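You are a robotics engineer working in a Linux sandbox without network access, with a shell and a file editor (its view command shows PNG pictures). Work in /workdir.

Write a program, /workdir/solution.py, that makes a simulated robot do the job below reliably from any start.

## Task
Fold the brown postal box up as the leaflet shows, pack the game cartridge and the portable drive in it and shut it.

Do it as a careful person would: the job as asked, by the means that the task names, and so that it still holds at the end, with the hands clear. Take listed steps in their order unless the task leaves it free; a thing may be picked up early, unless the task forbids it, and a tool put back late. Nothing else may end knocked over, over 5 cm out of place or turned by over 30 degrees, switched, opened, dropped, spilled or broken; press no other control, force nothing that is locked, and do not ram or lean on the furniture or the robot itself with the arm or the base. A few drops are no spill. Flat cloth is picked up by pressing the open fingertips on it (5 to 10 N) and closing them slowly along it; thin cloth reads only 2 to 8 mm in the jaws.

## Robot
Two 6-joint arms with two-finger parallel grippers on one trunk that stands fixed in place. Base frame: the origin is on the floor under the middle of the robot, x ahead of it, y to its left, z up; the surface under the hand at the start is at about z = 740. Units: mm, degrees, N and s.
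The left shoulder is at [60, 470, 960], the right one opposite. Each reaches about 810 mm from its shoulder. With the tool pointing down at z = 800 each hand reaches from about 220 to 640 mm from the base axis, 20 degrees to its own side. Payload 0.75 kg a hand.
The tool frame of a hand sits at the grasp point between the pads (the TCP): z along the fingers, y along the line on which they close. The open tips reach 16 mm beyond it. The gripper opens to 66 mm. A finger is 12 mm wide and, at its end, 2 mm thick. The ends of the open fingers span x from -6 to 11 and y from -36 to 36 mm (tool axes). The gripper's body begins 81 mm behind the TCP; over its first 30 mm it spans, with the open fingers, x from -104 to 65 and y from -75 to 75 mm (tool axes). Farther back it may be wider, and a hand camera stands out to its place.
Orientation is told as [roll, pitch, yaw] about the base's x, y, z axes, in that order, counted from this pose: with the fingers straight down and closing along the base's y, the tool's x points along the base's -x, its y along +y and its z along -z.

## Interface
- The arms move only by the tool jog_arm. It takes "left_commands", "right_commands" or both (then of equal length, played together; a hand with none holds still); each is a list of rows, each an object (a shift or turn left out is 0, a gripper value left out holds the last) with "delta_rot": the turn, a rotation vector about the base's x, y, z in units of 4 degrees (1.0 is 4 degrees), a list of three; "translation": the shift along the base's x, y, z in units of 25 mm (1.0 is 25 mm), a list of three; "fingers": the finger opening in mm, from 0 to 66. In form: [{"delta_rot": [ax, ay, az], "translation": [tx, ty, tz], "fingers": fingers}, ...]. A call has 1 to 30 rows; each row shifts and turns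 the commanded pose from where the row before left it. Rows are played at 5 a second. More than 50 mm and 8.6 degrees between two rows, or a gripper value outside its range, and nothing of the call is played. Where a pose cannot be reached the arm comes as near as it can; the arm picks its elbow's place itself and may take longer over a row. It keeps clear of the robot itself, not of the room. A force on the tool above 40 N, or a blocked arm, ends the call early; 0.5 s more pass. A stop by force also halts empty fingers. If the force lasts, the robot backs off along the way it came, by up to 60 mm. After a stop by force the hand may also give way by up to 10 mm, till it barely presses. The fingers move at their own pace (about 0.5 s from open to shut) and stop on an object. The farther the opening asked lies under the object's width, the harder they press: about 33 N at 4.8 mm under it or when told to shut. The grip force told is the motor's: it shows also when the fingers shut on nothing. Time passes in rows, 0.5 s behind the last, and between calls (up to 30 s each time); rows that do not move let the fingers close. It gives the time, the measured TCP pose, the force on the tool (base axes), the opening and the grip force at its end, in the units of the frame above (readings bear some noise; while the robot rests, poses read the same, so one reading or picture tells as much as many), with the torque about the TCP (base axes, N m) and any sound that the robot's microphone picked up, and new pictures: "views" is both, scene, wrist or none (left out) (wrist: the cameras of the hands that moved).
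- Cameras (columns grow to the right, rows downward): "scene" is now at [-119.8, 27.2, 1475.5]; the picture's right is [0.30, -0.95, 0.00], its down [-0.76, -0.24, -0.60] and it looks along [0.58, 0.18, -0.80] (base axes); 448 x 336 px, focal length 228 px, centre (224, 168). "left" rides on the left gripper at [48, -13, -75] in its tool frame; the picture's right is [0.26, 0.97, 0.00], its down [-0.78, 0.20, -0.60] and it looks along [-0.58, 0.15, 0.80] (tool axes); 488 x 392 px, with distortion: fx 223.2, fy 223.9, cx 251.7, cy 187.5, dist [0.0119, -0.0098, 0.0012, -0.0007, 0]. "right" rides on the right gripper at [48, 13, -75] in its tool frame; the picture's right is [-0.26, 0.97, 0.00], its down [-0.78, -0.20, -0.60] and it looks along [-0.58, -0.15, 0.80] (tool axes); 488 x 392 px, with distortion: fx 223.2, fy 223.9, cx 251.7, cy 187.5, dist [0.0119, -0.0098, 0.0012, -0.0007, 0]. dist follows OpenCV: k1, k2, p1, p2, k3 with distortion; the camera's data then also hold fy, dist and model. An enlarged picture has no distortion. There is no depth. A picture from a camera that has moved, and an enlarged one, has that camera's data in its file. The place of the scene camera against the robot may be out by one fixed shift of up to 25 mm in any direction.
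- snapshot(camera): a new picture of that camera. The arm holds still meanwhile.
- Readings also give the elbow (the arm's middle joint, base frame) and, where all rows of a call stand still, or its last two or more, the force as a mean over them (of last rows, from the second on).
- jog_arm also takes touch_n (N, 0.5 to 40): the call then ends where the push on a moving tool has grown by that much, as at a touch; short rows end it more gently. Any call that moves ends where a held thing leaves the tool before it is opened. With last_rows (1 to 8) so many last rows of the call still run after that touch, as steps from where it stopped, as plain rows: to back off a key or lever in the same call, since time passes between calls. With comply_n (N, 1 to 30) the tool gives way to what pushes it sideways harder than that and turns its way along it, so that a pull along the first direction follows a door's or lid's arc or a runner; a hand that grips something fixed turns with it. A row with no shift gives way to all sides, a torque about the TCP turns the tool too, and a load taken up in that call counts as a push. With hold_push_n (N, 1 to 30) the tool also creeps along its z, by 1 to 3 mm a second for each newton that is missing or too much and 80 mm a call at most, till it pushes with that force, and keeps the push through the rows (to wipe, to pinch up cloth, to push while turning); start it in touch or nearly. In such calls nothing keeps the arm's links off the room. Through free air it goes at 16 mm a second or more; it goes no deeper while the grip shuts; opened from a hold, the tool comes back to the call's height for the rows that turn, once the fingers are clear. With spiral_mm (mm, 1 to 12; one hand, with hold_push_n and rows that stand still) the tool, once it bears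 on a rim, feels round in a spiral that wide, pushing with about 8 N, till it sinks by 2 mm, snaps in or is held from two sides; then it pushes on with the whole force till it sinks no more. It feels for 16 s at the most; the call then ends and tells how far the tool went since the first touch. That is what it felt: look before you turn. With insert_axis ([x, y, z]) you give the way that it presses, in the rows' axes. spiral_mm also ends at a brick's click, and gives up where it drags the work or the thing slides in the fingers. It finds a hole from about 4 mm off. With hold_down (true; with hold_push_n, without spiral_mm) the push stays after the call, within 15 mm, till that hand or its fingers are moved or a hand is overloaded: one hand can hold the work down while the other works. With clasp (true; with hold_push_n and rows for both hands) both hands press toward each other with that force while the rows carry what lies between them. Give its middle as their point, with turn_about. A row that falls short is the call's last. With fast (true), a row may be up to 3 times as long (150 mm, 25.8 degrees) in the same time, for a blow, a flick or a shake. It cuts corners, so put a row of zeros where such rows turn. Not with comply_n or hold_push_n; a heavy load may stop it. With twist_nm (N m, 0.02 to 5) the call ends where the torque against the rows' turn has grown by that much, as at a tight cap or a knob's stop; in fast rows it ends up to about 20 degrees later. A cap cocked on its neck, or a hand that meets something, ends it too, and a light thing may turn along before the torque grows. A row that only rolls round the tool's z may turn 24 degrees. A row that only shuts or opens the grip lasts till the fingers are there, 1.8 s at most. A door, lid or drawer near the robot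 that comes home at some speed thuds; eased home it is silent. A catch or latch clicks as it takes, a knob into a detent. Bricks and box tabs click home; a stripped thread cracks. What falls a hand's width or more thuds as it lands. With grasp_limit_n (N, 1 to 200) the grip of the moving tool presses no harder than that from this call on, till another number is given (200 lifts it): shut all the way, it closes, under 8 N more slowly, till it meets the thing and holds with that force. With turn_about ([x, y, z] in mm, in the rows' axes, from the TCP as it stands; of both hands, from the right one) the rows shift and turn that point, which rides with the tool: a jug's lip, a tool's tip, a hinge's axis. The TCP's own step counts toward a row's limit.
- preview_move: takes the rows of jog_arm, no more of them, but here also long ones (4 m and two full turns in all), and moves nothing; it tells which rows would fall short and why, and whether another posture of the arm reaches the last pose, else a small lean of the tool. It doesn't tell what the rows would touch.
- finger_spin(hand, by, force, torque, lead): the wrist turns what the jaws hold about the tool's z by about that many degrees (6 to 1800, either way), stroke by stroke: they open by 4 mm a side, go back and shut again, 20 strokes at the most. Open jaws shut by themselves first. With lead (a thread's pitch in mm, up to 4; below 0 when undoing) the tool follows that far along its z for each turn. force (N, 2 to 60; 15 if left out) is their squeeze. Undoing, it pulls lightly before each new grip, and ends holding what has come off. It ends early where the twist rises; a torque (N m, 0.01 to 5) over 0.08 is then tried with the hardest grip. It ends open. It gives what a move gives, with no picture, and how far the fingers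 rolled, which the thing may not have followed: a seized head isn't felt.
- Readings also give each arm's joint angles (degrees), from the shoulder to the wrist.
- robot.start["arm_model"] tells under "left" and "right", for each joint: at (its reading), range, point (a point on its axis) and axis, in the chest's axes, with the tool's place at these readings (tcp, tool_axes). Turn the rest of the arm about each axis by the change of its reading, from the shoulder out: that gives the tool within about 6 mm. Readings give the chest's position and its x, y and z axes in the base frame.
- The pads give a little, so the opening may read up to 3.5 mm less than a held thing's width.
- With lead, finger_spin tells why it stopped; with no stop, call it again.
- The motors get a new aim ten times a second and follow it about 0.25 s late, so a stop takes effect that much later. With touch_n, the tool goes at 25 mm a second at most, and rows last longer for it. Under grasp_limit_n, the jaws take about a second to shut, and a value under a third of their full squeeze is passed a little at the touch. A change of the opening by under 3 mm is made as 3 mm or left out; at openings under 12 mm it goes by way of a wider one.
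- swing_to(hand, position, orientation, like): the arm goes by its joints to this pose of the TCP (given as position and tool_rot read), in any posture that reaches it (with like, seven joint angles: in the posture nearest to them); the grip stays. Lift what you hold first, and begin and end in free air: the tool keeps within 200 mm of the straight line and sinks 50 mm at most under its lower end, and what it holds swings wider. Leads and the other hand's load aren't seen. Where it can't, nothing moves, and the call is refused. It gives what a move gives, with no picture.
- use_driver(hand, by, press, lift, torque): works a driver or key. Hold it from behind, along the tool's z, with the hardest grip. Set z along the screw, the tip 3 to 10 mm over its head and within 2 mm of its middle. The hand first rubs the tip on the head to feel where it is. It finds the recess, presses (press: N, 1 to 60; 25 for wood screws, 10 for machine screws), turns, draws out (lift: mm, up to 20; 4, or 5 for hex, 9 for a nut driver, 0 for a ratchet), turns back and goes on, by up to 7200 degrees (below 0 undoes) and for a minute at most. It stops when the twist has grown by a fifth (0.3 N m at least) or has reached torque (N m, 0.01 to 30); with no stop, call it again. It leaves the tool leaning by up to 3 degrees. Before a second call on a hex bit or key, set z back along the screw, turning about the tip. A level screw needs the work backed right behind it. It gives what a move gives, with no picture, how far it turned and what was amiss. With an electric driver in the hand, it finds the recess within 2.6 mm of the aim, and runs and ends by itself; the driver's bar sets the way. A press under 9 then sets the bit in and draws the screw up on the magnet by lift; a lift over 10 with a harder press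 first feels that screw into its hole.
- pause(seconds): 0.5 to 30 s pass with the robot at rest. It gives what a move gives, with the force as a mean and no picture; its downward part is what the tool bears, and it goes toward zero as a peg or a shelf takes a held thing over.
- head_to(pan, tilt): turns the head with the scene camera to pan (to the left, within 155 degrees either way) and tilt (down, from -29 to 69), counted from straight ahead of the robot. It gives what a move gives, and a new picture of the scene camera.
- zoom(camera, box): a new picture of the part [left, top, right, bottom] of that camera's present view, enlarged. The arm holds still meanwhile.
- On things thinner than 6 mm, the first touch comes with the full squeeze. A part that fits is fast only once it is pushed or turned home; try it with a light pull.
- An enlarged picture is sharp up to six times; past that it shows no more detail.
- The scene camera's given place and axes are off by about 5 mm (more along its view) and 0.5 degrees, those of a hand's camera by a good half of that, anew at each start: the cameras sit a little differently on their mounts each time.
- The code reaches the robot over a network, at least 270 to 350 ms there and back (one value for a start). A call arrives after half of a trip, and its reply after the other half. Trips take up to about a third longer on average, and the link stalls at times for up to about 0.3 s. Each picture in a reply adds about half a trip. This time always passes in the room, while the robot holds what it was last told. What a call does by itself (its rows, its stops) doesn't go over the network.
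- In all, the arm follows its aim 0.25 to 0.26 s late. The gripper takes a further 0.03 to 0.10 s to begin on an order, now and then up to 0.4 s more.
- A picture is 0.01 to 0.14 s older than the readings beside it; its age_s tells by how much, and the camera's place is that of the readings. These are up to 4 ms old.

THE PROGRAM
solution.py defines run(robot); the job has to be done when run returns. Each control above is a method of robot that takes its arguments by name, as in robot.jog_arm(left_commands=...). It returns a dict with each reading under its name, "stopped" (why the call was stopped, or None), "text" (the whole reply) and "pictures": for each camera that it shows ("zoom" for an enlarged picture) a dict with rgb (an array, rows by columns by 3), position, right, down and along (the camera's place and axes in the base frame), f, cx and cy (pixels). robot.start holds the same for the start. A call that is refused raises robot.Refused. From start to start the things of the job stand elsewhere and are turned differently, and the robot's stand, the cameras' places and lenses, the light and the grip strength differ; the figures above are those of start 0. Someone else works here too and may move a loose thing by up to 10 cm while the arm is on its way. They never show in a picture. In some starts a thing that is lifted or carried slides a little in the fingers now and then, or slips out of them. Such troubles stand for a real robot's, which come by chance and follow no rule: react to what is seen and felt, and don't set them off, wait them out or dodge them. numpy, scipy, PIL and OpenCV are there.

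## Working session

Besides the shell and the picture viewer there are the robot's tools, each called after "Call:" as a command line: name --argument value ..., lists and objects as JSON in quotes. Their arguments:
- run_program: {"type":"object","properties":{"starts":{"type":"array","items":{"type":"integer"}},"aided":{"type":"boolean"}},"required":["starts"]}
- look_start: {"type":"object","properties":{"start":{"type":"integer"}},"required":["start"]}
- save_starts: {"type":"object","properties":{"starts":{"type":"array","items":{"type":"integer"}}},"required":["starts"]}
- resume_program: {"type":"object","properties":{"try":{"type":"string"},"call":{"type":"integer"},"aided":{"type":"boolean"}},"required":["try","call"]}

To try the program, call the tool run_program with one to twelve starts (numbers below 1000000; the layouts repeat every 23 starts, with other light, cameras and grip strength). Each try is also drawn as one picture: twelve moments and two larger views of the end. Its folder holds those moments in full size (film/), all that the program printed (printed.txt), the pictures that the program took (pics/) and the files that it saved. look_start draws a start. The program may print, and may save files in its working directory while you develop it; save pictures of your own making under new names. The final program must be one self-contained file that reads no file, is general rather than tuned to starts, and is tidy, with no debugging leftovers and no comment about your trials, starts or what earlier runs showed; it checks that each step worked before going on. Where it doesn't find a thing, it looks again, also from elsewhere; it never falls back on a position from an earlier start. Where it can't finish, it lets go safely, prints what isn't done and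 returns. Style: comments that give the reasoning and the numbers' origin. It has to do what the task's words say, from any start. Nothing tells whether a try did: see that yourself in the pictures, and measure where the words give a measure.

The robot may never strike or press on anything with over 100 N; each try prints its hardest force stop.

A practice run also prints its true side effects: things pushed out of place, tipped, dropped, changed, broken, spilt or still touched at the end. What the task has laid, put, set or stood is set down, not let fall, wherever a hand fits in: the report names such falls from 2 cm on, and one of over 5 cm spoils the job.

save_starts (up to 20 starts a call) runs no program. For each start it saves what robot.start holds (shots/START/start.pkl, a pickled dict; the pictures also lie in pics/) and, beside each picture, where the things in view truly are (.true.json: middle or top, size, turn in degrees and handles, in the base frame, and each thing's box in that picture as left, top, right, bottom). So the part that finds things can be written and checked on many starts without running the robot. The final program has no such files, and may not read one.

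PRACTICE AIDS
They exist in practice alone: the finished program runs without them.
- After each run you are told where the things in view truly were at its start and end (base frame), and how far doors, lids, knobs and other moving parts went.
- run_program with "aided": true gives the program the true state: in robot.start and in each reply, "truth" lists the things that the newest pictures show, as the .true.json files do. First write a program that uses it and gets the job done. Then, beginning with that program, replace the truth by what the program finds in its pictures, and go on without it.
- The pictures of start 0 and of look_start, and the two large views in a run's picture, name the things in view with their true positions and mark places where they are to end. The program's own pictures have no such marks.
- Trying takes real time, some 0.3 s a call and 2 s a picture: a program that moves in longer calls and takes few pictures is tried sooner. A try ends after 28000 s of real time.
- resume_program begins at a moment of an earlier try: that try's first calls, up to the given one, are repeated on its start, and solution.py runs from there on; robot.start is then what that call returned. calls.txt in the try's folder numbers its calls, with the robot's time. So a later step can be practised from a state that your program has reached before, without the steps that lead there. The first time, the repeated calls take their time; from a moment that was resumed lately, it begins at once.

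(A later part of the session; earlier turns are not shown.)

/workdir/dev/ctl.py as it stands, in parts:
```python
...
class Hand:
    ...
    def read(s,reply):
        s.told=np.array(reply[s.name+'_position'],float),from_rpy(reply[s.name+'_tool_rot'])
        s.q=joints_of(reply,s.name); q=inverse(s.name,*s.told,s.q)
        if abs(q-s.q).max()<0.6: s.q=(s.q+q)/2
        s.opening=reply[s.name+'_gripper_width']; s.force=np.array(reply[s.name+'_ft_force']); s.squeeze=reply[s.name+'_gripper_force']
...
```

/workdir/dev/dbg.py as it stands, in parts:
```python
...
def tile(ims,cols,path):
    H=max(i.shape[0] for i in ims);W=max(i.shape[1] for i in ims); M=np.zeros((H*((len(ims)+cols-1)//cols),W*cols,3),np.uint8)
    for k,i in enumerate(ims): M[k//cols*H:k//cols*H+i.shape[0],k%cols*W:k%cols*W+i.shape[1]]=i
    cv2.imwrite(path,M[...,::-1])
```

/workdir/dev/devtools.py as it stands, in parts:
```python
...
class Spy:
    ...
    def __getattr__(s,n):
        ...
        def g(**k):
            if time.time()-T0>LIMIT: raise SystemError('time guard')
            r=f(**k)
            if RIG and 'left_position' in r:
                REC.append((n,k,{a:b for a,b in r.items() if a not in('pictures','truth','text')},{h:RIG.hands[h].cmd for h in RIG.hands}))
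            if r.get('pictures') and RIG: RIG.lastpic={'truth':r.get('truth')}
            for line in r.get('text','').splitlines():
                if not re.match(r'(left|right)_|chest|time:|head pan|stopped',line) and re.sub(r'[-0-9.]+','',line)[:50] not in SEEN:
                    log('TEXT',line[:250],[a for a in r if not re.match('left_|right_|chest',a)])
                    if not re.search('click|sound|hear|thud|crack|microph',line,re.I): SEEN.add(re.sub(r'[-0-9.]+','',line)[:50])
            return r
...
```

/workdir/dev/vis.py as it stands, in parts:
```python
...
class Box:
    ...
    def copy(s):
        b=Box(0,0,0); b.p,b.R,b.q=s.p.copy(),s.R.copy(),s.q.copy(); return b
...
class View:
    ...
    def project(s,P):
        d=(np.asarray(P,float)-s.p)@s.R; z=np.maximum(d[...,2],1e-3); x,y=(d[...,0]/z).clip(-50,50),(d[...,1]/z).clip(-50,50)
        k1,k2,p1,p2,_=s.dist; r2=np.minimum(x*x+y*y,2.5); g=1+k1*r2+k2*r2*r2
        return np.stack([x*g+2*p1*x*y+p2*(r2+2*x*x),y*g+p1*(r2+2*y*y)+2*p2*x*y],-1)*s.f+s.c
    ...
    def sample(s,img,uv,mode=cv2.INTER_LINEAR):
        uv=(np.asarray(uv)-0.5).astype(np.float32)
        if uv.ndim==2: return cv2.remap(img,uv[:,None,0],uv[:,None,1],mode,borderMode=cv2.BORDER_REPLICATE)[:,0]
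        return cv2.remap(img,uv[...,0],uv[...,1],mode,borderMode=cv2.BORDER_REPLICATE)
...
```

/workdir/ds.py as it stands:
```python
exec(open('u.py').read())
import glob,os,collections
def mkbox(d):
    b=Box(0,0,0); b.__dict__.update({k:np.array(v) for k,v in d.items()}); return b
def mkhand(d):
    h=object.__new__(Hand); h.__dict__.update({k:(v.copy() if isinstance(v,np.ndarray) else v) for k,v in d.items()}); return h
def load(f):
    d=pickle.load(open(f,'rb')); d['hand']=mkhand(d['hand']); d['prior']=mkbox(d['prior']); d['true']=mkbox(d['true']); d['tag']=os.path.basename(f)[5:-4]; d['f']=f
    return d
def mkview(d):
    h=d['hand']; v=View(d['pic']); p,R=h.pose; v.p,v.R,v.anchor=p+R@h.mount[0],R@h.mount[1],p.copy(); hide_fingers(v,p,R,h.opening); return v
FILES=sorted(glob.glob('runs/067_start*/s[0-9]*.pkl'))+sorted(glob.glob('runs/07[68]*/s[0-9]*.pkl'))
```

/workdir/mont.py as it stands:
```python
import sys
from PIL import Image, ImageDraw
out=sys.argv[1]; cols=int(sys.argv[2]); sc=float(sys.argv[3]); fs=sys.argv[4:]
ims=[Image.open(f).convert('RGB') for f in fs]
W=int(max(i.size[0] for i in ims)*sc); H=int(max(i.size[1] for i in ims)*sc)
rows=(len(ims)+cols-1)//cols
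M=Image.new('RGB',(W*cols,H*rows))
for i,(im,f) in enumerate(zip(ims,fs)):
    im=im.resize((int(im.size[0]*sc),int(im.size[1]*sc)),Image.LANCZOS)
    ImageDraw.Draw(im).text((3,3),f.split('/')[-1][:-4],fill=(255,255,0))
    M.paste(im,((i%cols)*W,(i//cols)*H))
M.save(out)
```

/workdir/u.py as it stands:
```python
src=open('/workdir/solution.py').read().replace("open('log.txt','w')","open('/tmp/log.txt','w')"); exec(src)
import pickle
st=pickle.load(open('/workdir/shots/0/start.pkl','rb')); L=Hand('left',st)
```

```bash
cd /workdir && grep -A12 "^\[141\] see ear" runs/067_start19/log.txt | cut -c1-260; sed -n 140,152p runs/067_start19/calls.txt | cut -c1-200; echo; grep -B14 -A3 "see folded" runs/067_start12/log.txt | tail -32 | cut -c1-200; echo; grep -E "down|close|lift|halted|RES" runs/067_start22/log.txt | head -12 | cut -c1-220;  grep -E "down|close|lift|halted|RES" runs/067_start0/log.txt | head -8 | cut -c1-220
```

```text
[141] see ear 164 0.89 [415.6 321.3] -27.4 | T (415,321,741,-27,t0) back ear+=-13.5 side+=88.4 back ear-=88.5 front ear+=-13.3 side-=78.8 front ear-=86.1 
[149] see eared 133 0.71 [536.3 232.2] 64.2 | T (535,232,742,64,t0) back ear+=14.4 side+=88.9 back ear-=88.5 front ear+=-13.3 side-=78.8 front ear-=85.9 
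[149] HALT out of reach
140 311.0 s jog_arm
141 311.3 s snapshot
142 313.2 s jog_arm
143 314.6 s jog_arm
144 316.0 s jog_arm
145 322.0 s jog_arm
146 329.8 s pause
147 332.4 s jog_arm
148 334.7 s jog_arm
149 335.0 s snapshot

[35]    lean 58 39.1 A -23.8,4.0 B 1.0,26.2 ln 41.9 F 9,21 g 33.3 0.1 
[36]    shut 25.5 A -23.9,4.0 B -7.5,18.7 ln 41.9 F 10,23 g 22.1 0.0 
[37]    shut 6.0 A -21.3,4.5 B -13.3,11.9 ln 42.5 F 13,29 g 10.9 12.2 
[40] see folded 96 0.98 [425.7 337. ] -86.3 | T (425,337,741,-86,t0) side-=86.6 back ear-=-11.0 front ear-=-10.9 
[40] drag side- 1 1 15
[42] see wall 114 0.93 [425.1 336.5] -86.3 | T (425,337,741,-86,t0) side-=86.6 back ear-=-11.0 front ear-=-10.9 
[48] see dragged 136 0.84 [357.4 371. ] -107.2 | T (357,371,742,-107,t0) side-=86.7 back ear-=-11.0 front ear-=-10.9 
--
[65]    down A -5.6,4.0 B 53.7,0.3 ln -3.6 F -4,27 g 59.4 0.2 
[66]    close A -0.0,3.1 B 53.2,0.1 ln -3.2 F 5,16 g 53.3 3.9 
[67]    lift A -2.2,4.2 B -2.2,4.2 ln 40.0 F 1,6 g 0.0 16.7 
[69] see prised 258 0.96 [369.9 379.4] -112.3 | T (371,379,741,-112,t0) side-=85.9 back ear-=-11.0 front ear-=-10.9 
[69] RES side+ S 17 tilt 0 LOST 45 53.3>0.0/16.7 rest 0.2
[71] see above 244 0.96 [371.2 379.9] -112.4 | T (371,379,741,-112,t0) side-=85.9 back ear-=-11.0 front ear-=-10.9 
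[74]    down A -5.1,4.1 B 54.2,0.4 ln -3.5 F -2,28 g 59.4 0.1 
[75]    close A 0.1,3.6 B 53.8,0.6 ln -3.1 F 5,18 g 53.8 4.6 
[76]    lift A -2.1,4.6 B 31.7,34.5 ln 41.3 F 13,32 g 45.3 10.4 
[79] see prised 236 0.98 [372.7 384.5] -112.7 | T (374,386,742,-113,t0) side+=21.0 side-=85.5 back ear-=-11.0 front ear-=-10.9 
[79] RES side+ S 12 tilt 0 HELD 45 53.8>45.3/10.4 rest 21.0
[79] side+ over flip -1 tilt 0 ease 15.75
[82]    press A -17.4,3.8 B 48.5,4.0 ln 0.2 F -0,18 g 65.9 0.4 
[84]    lean 35 49.0 A -17.3,4.8 B 17.4,36.8 ln 42.6 F 8,24 g 47.2 5.4 
[87] see folded 226 0.96 [373.5 386.2] -112.8 | T (374,387,741,-113,t0) side+=41.3 side-=85.4 back ear-=-11.0 front ear-=-11.0 
[87] side+ over flip -1 tilt 0 ease 15.58
[90]    press A -25.1,3.7 B 40.8,4.2 ln 0.4 F -1,15 g 65.9 0.0 
[92]    lean 58 39.7 A -24.1,4.6 B 1.1,27.6 ln 42.3 F 9,20 g 34.1 0.0 
[93]    shut 26.1 A -25.2,4.5 B -8.3,20.1 ln 42.6 F 10,20 g 23.0 0.0 
[94]    shut 6.0 A -24.3,5.7 B -15.8,13.7 ln 43.0 F 9,26 g 11.7 11.5 
[97] see folded 229 0.00 [358. 356.] -109.0 | T (358,356,854,-109,t64) side+=86.8 back ear+=-11.5 front ear+=-11.4 side-=85.4 back ear-=-11.0 front ear-=-11.0 
[97] drag side- 1 1 15
[102] see wall 223 0.06 [400.9 497.8] -105.0 | T (401,498,867,-105,t61) side+=87.5 back ear+=-11.5 front ear+=-11.4 side-=85.4 back ear-=-11.0 front ear-=-11.0 
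[108] see dragged 218 0.11 [288.3 394.8] -30.8 | T (288,395,867,-31,t63) side+=86.6 back ear+=-9.4 front ear+=-9.4 back=5.8 top=-13.7 side-=87.4 inner=-6.7 back ear-=-11.9 front ear-=-12.8 

[9] RES first side- [(-2, 158), (-45, 14)]
[18]    down A -5.4,6.7 B 54.5,3.0 ln -3.6 F 0,37 g 60.0 0.1 
[19] RES halted stopped in row 2 (left hand): the force on the tool passed its limit at 43 N (the readings are from after the stop); the commanded pose is now the measured one
[22] see halted 274 0.91 [329.7 250.8] -56.0 | T (329,251,741,-56,t0) 
[27]    down A -5.7,7.2 B 53.8,3.3 ln -3.7 F -1,36 g 59.6 0.1 
[28] RES halted stopped in row 1 (left hand): the force on the tool passed its limit at 43 N (the readings are from after the stop); the commanded pose is now the measured one
[31] see halted 271 0.89 [329.4 250.9] -56.0 | T (329,251,741,-56,t0) 
[36]    down A -6.1,7.5 B 52.9,3.3 ln -4.0 F -1,38 g 59.2 0.0 
[37] RES halted stopped in row 2 (left hand): the force on the tool passed its limit at 41 N (the readings are from after the stop); the commanded pose is now the measured one
[40] see halted 270 0.89 [329.5 251. ] -56.1 | T (329,251,741,-56,t0) 
[45]    down A -5.5,7.0 B 54.1,3.4 ln -3.5 F 2,38 g 59.7 0.1 
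[46] RES halted stopped in row 1 (left hand): the force on the tool passed its limit at 42 N (the readings are from after the stop); the commanded pose is now the measured one
[9] RES first side- [(-1, 178), (-65, 2)]
[17]    down A -7.5,4.4 B 52.2,0.3 ln -3.9 F -1,27 g 59.8 0.0 
[18]    close A -1.3,2.9 B 52.1,0.3 ln -2.8 F 14,32 g 53.4 6.9 
[19] RES halted stopped in row 10 (left hand): the force on the tool passed its limit at 40 N (the readings are from after the stop); the commanded pose is now the measured one
[22] see halted 147 0.99 [411.9 290.6] -28.7 | T (412,290,741,-28,t0) side-=16.2 
[65]    down A -5.6,3.3 B 53.8,-0.0 ln -3.2 F -1,24 g 59.5 0.1 
[66]    close A -1.4,3.0 B 53.5,0.0 ln -3.1 F 6,15 g 55.0 3.7 
[67]    lift A -4.8,3.9 B 28.9,33.7 ln 41.3 F 12,28 g 45.1 11.2 
```

```bash
cd /workdir && grep -hE "RES (side|wing|flap)" runs/067_start*/log.txt | cut -d' ' -f2- | sort | awk '{print}' | cut -c1-90; for s in 2 3 6 14 17 18 19 12; do grep -E "   down|   lift" runs/067_start$s/log.txt | head -4 | cut -c1-80 | tr '\n' '|'; echo; done
```

```text
RES flap S 14 tilt 0 HELD 45 35.6>34.6/12.4 rest 20.2
RES flap S 14 tilt 0 HELD 45 41.1>35.4/11.3 rest 20.4
RES flap S 14 tilt 0 HELD 45 42.0>35.7/11.8 rest 20.7
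RES flap S 14 tilt 0 HELD 45 42.0>36.7/12.1 rest 20.9
RES flap S 14 tilt 0 HELD 45 43.3>36.7/12.4 rest 21.0
RES flap S 14 tilt 0 HELD 45 43.5>36.8/12.8 rest 21.1
RES flap S 14 tilt 0 HELD 45 43.6>36.5/12.2 rest 20.5
RES side+ S 12 tilt 0 HELD 45 50.2>44.7/10.1 rest 20.7
RES side+ S 12 tilt 0 HELD 45 53.8>45.3/10.4 rest 21.0
RES side+ S 14 tilt 0 HELD 45 47.7>44.7/11.9 rest 21.2
RES side+ S 14 tilt 0 HELD 45 49.3>43.5/12.5 rest 20.9
RES side+ S 14 tilt 0 HELD 45 51.2>45.0/11.9 rest 19.3
RES side+ S 14 tilt 0 HELD 45 52.9>44.3/14.3 rest 21.3
RES side+ S 14 tilt 0 HELD 45 54.0>43.5/13.5 rest 20.8
RES side+ S 14 tilt 0 HELD 45 55.0>45.1/11.2 rest 20.5
RES side+ S 14 tilt 0 HELD 45 57.0>44.7/11.3 rest 20.6
RES side+ S 14 tilt 0 LOST 45 49.4>10.7/0.0 rest 1.9
RES side+ S 14 tilt 0 LOST 45 53.4>0.0/1.2 rest 0.1
RES side+ S 17 tilt 0 LOST 45 53.3>0.0/16.7 rest 0.2
RES side+ S 17 tilt 0 LOST 45 53.5>0.0/25.9 rest 2.0
RES side- S 14 tilt -22 HELD 45 57.9>44.7/14.4 rest 21.4
RES side- S 14 tilt 0 HELD 45 49.1>44.1/13.3 rest 20.4
RES side- S 14 tilt 0 HELD 45 49.3>40.3/11.1 rest 20.1
RES side- S 14 tilt 0 HELD 45 51.8>45.0/13.4 rest 20.7
RES side- S 14 tilt 0 HELD 45 52.3>45.1/12.0 rest 20.4
RES side- S 14 tilt 0 HELD 45 53.9>45.5/11.9 rest 21.3
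RES side- S 14 tilt 0 HELD 45 55.3>45.1/12.3 rest 20.4
RES side- S 14 tilt 0 HELD 45 55.6>47.6/10.8 rest 19.4
RES wing+ S 14 tilt 0 HELD 45 40.3>37.4/11.6 rest 19.0
RES wing+ S 14 tilt 0 HELD 45 43.8>37.2/13.5 rest 19.8
RES wing+ S 14 tilt 0 HELD 45 44.5>37.1/15.4 rest 19.1
RES wing+ S 14 tilt 0 HELD 45 44.9>38.0/9.6 rest 18.8
RES wing+ S 14 tilt 0 HELD 45 45.5>37.2/12.2 rest 19.5
RES wing+ S 14 tilt 0 HELD 45 47.4>39.0/10.5 rest 19.4
RES wing+ S 14 tilt 0 HELD 45 47.5>38.5/10.2 rest 19.0
RES wing- S 14 tilt 0 HELD 45 41.5>37.4/12.1 rest 18.4
RES wing- S 14 tilt 0 HELD 45 45.4>38.2/11.5 rest 19.1
RES wing- S 14 tilt 0 HELD 45 45.8>38.7/10.1 rest 18.5
RES wing- S 14 tilt 0 HELD 45 46.8>36.9/14.2 rest 18.9
RES wing- S 14 tilt 0 HELD 45 47.7>38.4/11.5 rest 19.3
RES wing- S 14 tilt 0 HELD 45 47.8>39.8/10.2 rest 18.1
RES wing- S 14 tilt 0 HELD 45 47.9>39.3/11.3 rest 19.9
[17]    down A -4.8,2.8 B 54.5,-0.7 ln -3.3 F 0,19 g 59.4 0.0 |[19]    lift A -0.6,2.9 B 33.7,32.8 ln 41.0 F 17,33 g 45.5 11.9 |[57]    down A -6.7,2.7 B 52.4,-0.8 ln -3.4 F -2,21 g 59.2 0.1 |[59]    lift A -7.6,3.9 B 25.0,32.5 ln 41.2 F 11,32 g 43.5 12.5 |
[17]    down A -5.3,3.3 B 54.1,0.2 ln -3.0 F -0,24 g 59.5 0.1 |[19]    lift A -3.8,4.2 B 29.8,34.1 ln 41.6 F 12,31 g 45.1 12.3 |[56]    down A -6.9,3.8 B 52.1,0.0 ln -3.7 F -3,22 g 59.1 0.1 |[58]    lift A -4.3,4.3 B 28.9,34.1 ln 41.8 F 10,30 g 44.7 11.9 |
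[17]    down A -4.6,3.3 B 54.9,-0.1 ln -3.3 F 1,22 g 59.6 0.1 |[19]    lift A -0.6,4.0 B 33.2,33.6 ln 41.2 F 18,31 g 45.0 13.4 |[56]    down A -5.6,3.6 B 53.3,0.0 ln -3.5 F -3,24 g 59.0 0.1 |[58]    lift A -7.1,4.0 B 26.0,33.4 ln 41.5 F 11,29 g 44.3 14.3 |
[17]    down A -5.1,4.6 B 54.5,1.8 ln -2.7 F -1,27 g 59.7 0.1 |[19]    lift A -1.0,5.0 B 31.8,35.3 ln 42.7 F 19,30 g 44.7 14.4 |[65]    down A -6.6,3.0 B 52.4,-0.4 ln -3.3 F 0,22 g 59.1 0.0 |[67]    lift A -5.2,4.9 B 27.3,33.6 ln 41.4 F 10,32 g 43.5 13.5 |
[17]    down A -5.7,2.6 B 53.5,-0.6 ln -3.1 F -1,21 g 59.3 0.0 |[19]    lift A -6.5,3.4 B 30.2,33.3 ln 38.8 F 10,29 g 47.6 10.8 |[48]    down A -5.2,2.7 B 53.5,-0.4 ln -3.0 F -7,22 g 58.8 0.0 |[50]    lift A -5.7,3.3 B 29.0,31.4 ln 38.6 F 10,31 g 45.0 11.9 |
[17]    down A -4.3,2.7 B 55.2,-0.8 ln -3.3 F -0,20 g 59.6 0.1 |[19]    lift A -2.6,3.3 B 31.3,32.3 ln 40.5 F 13,29 g 44.7 11.3 |[56]    down A -4.6,3.5 B 54.3,-0.2 ln -3.6 F -0,21 g 59.0 0.1 |[58]    lift A -4.8,7.0 B 25.4,33.6 ln 41.3 F 10,31 g 40.3 11.1 |
[17]    down A -5.2,4.0 B 53.9,0.5 ln -3.4 F -3,26 g 59.2 0.0 |[19]    lift A -4.1,5.1 B 29.2,33.8 ln 40.7 F 12,34 g 44.1 13.3 |[49]    down A -5.5,4.1 B 53.2,0.6 ln -3.4 F -2,22 g 58.8 0.0 |[51]    lift A -6.8,4.9 B 1.4,11.7 ln 39.7 F 7,17 g 10.7 0.0 |
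[17]    down A -4.7,3.8 B 54.6,0.6 ln -3.1 F -1,24 g 59.4 0.1 |[19]    lift A -0.6,4.5 B 33.6,33.7 ln 40.4 F 14,34 g 45.1 12.0 |[56]    down A -5.1,3.9 B 53.8,0.4 ln -3.4 F -2,23 g 59.0 0.1 |[58]    lift A -2.1,4.2 B -2.1,4.2 ln 40.0 F 2,4 g 0.0 1.2 |
```

```bash
cd /workdir && ls runs/067_start12/pics | tail -12; python3 mont.py /tmp/m.png 3 1.2 runs/067_start12/v087* runs/067_start12/v097* runs/067_start12/v102* runs/067_start12/v108* runs/067_start12/film/*1[01]*; tail -5 runs/067_start12/log.txt | cut -c1-200; grep -A3 "^\[94\]" runs/067_start12/log.txt | cut -c1-200
```

```text
135_left.json
135_left.png
141_left.json
141_left.png
150_left.json
150_left.png
152_left.json
152_left.png
160_left.json
160_left.png
166_left.json
166_left.png
[129] see dragged 213 0.00 [440.  301.1] -22.0 | T (440,301,860,-22,t63) side+=86.7 back ear+=-9.6 front ear+=-6.9 back=6.2 top=-18.7 side-=87.3 inner=-5.5 back ear-=-11.8 front ear-=-12.7 
[129] CHECKPOINT sides 129
[134] see ear 240 0.01 [359.4 221.1] 154.0 | T (359,221,884,154,t64) side+=86.8 back ear+=-9.6 front ear+=-7.0 back=6.2 top=-18.7 side-=87.3 inner=-5.5 back ear-=-11.8 front ear-=-12.7 
[137] TEXT left hand out of reach, approached as far as the arm can: row 16 (row 16: joint 6 at its end (1 is at the shoulder); short by 5.0 mm and 4.0 degrees) ['stopped', 'text', 'time', 'left hand 
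[138] HALT left hand out of reach, approached as far as the arm can: row 16 (row 16: joint 6 at its end (1 is at the shoulder); short by 5.0 mm and 4.0 degrees)
[94]    shut 6.0 A -24.3,5.7 B -15.8,13.7 ln 43.0 F 9,26 g 11.7 11.5 
[97] see folded 229 0.00 [358. 356.] -109.0 | T (358,356,854,-109,t64) side+=86.8 back ear+=-11.5 front ear+=-11.4 side-=85.4 back ear-=-11.0 front ear-=-11.0 
[97] drag side- 1 1 15
[102] see wall 223 0.06 [400.9 497.8] -105.0 | T (401,498,867,-105,t61) side+=87.5 back ear+=-11.5 front ear+=-11.4 side-=85.4 back ear-=-11.0 front ear-=-11.0 
```

View /tmp/m.png

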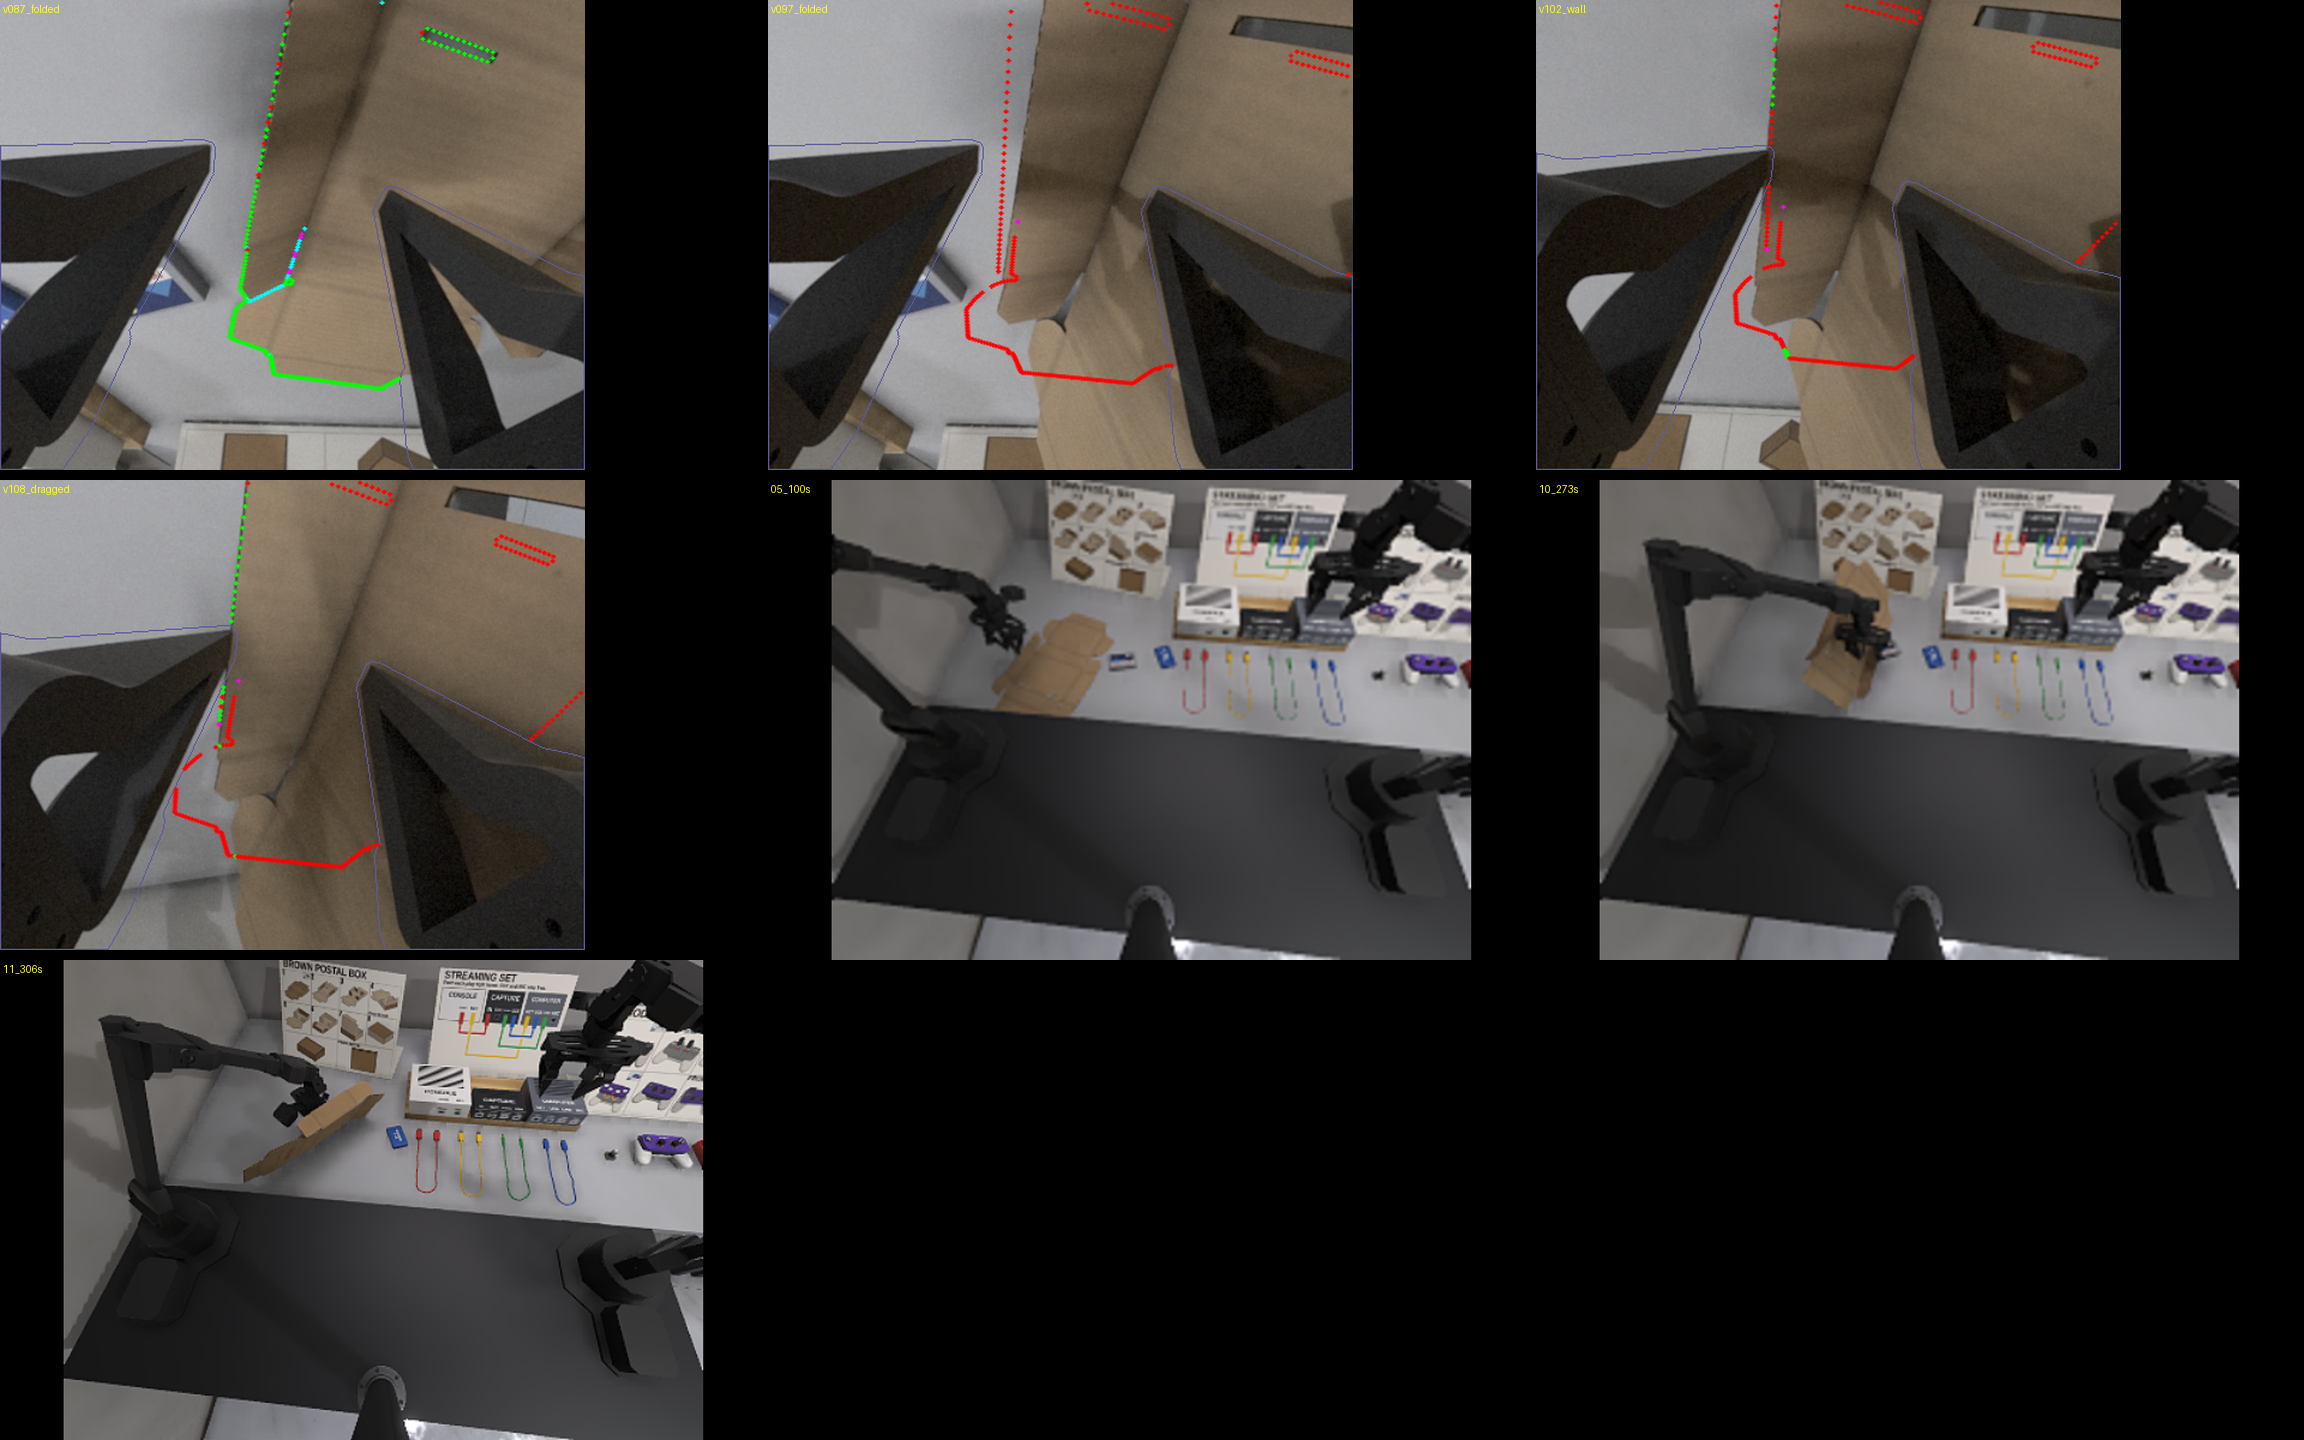

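```bash
cd /workdir && cat > /tmp/a.py <<'E'
exec(open('ds.py').read())
ims=[]
for s in range(23):
    st=pickle.load(open(f'shots/{s}/start.pkl','rb')); v=View(st['pictures']['scene'])
    gx,gy=np.meshgrid(np.arange(720,170,-2.5),np.arange(660,-200,-2.5),indexing='ij'); P=np.stack([gx,gy,gx*0+748],-1)
    im=v.sample(v.rgb,v.project(P)).astype(np.uint8).copy(); cv2.putText(im,str(s),(5,15),0,0.5,(255,255,0)); ims.append(im)
tile(ims,5,'/tmp/m.png')
ims=[]
for f in sorted(glob.glob('runs/0[67]*/i[0-9]*.pkl')):
    d=pickle.load(open(f,'rb')); ims.append(cv2.resize(np.array(d['pic']['rgb'],np.uint8),None,fx=.6,fy=.6,interpolation=cv2.INTER_AREA))
print(len(ims)); tile(ims[:18],6,'/tmp/m2.png')
D=[load(f) for f in FILES]; loc=np.array([d['hand'].local for d in D]); print(loc.std(0),loc.mean(0),abs(loc).max(0)); print(np.array([d['hand'].shift for d in D[::45]]),np.array([d['hand'].offset for d in D[::45]]))
E
python3 /tmp/a.py
```

```text
14
[0.9 0.9 0.5 0.2 0.2 0.2] [-0.2 -0.6 -0.1  0.1  0.   0. ] [2.3 2.9 1.5 0.6 0.5 0.6]
[[10.3 -0.  -1.2]
 [10.3 -0.  -1.2]
 [-0.2 -0.9  0.5]
 [ 2.6  2.3 -2.1]
 [ 2.6  2.3 -2.1]
 [ 5.6 -1.3  0. ]
 [ 1.2 -3.4 -2.3]
 [ 3.   8.7  1.8]
 [-1.3 -3.8  1.5]
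 [-2.6 -4.6  1.6]] [[-0.8 -0.3  0.5  2.2  2.1 -2.4]
 [-0.8 -0.3  0.5  2.2  2.1 -2.4]
 [-1.1 -0.2  0.6  3.  -1.  -2.3]
 [ 0.9 -0.1 -0.3 -2.6  1.6  3.5]
 [ 0.9 -0.1 -0.3 -2.6  1.6  3.5]
 [ 0.3 -0.3  0.6 -0.4  0.4  0.2]
 [-0.6 -0.2  0.   3.1  1.   0.3]
 [ 1.8 -0.1 -0.1 -7.3  0.2 -0.1]
 [-0.3  0.2  0.3  1.4 -1.3 -0.5]
 [-0.1  0.1  0.2  2.4 -1.3 -2.9]]
```

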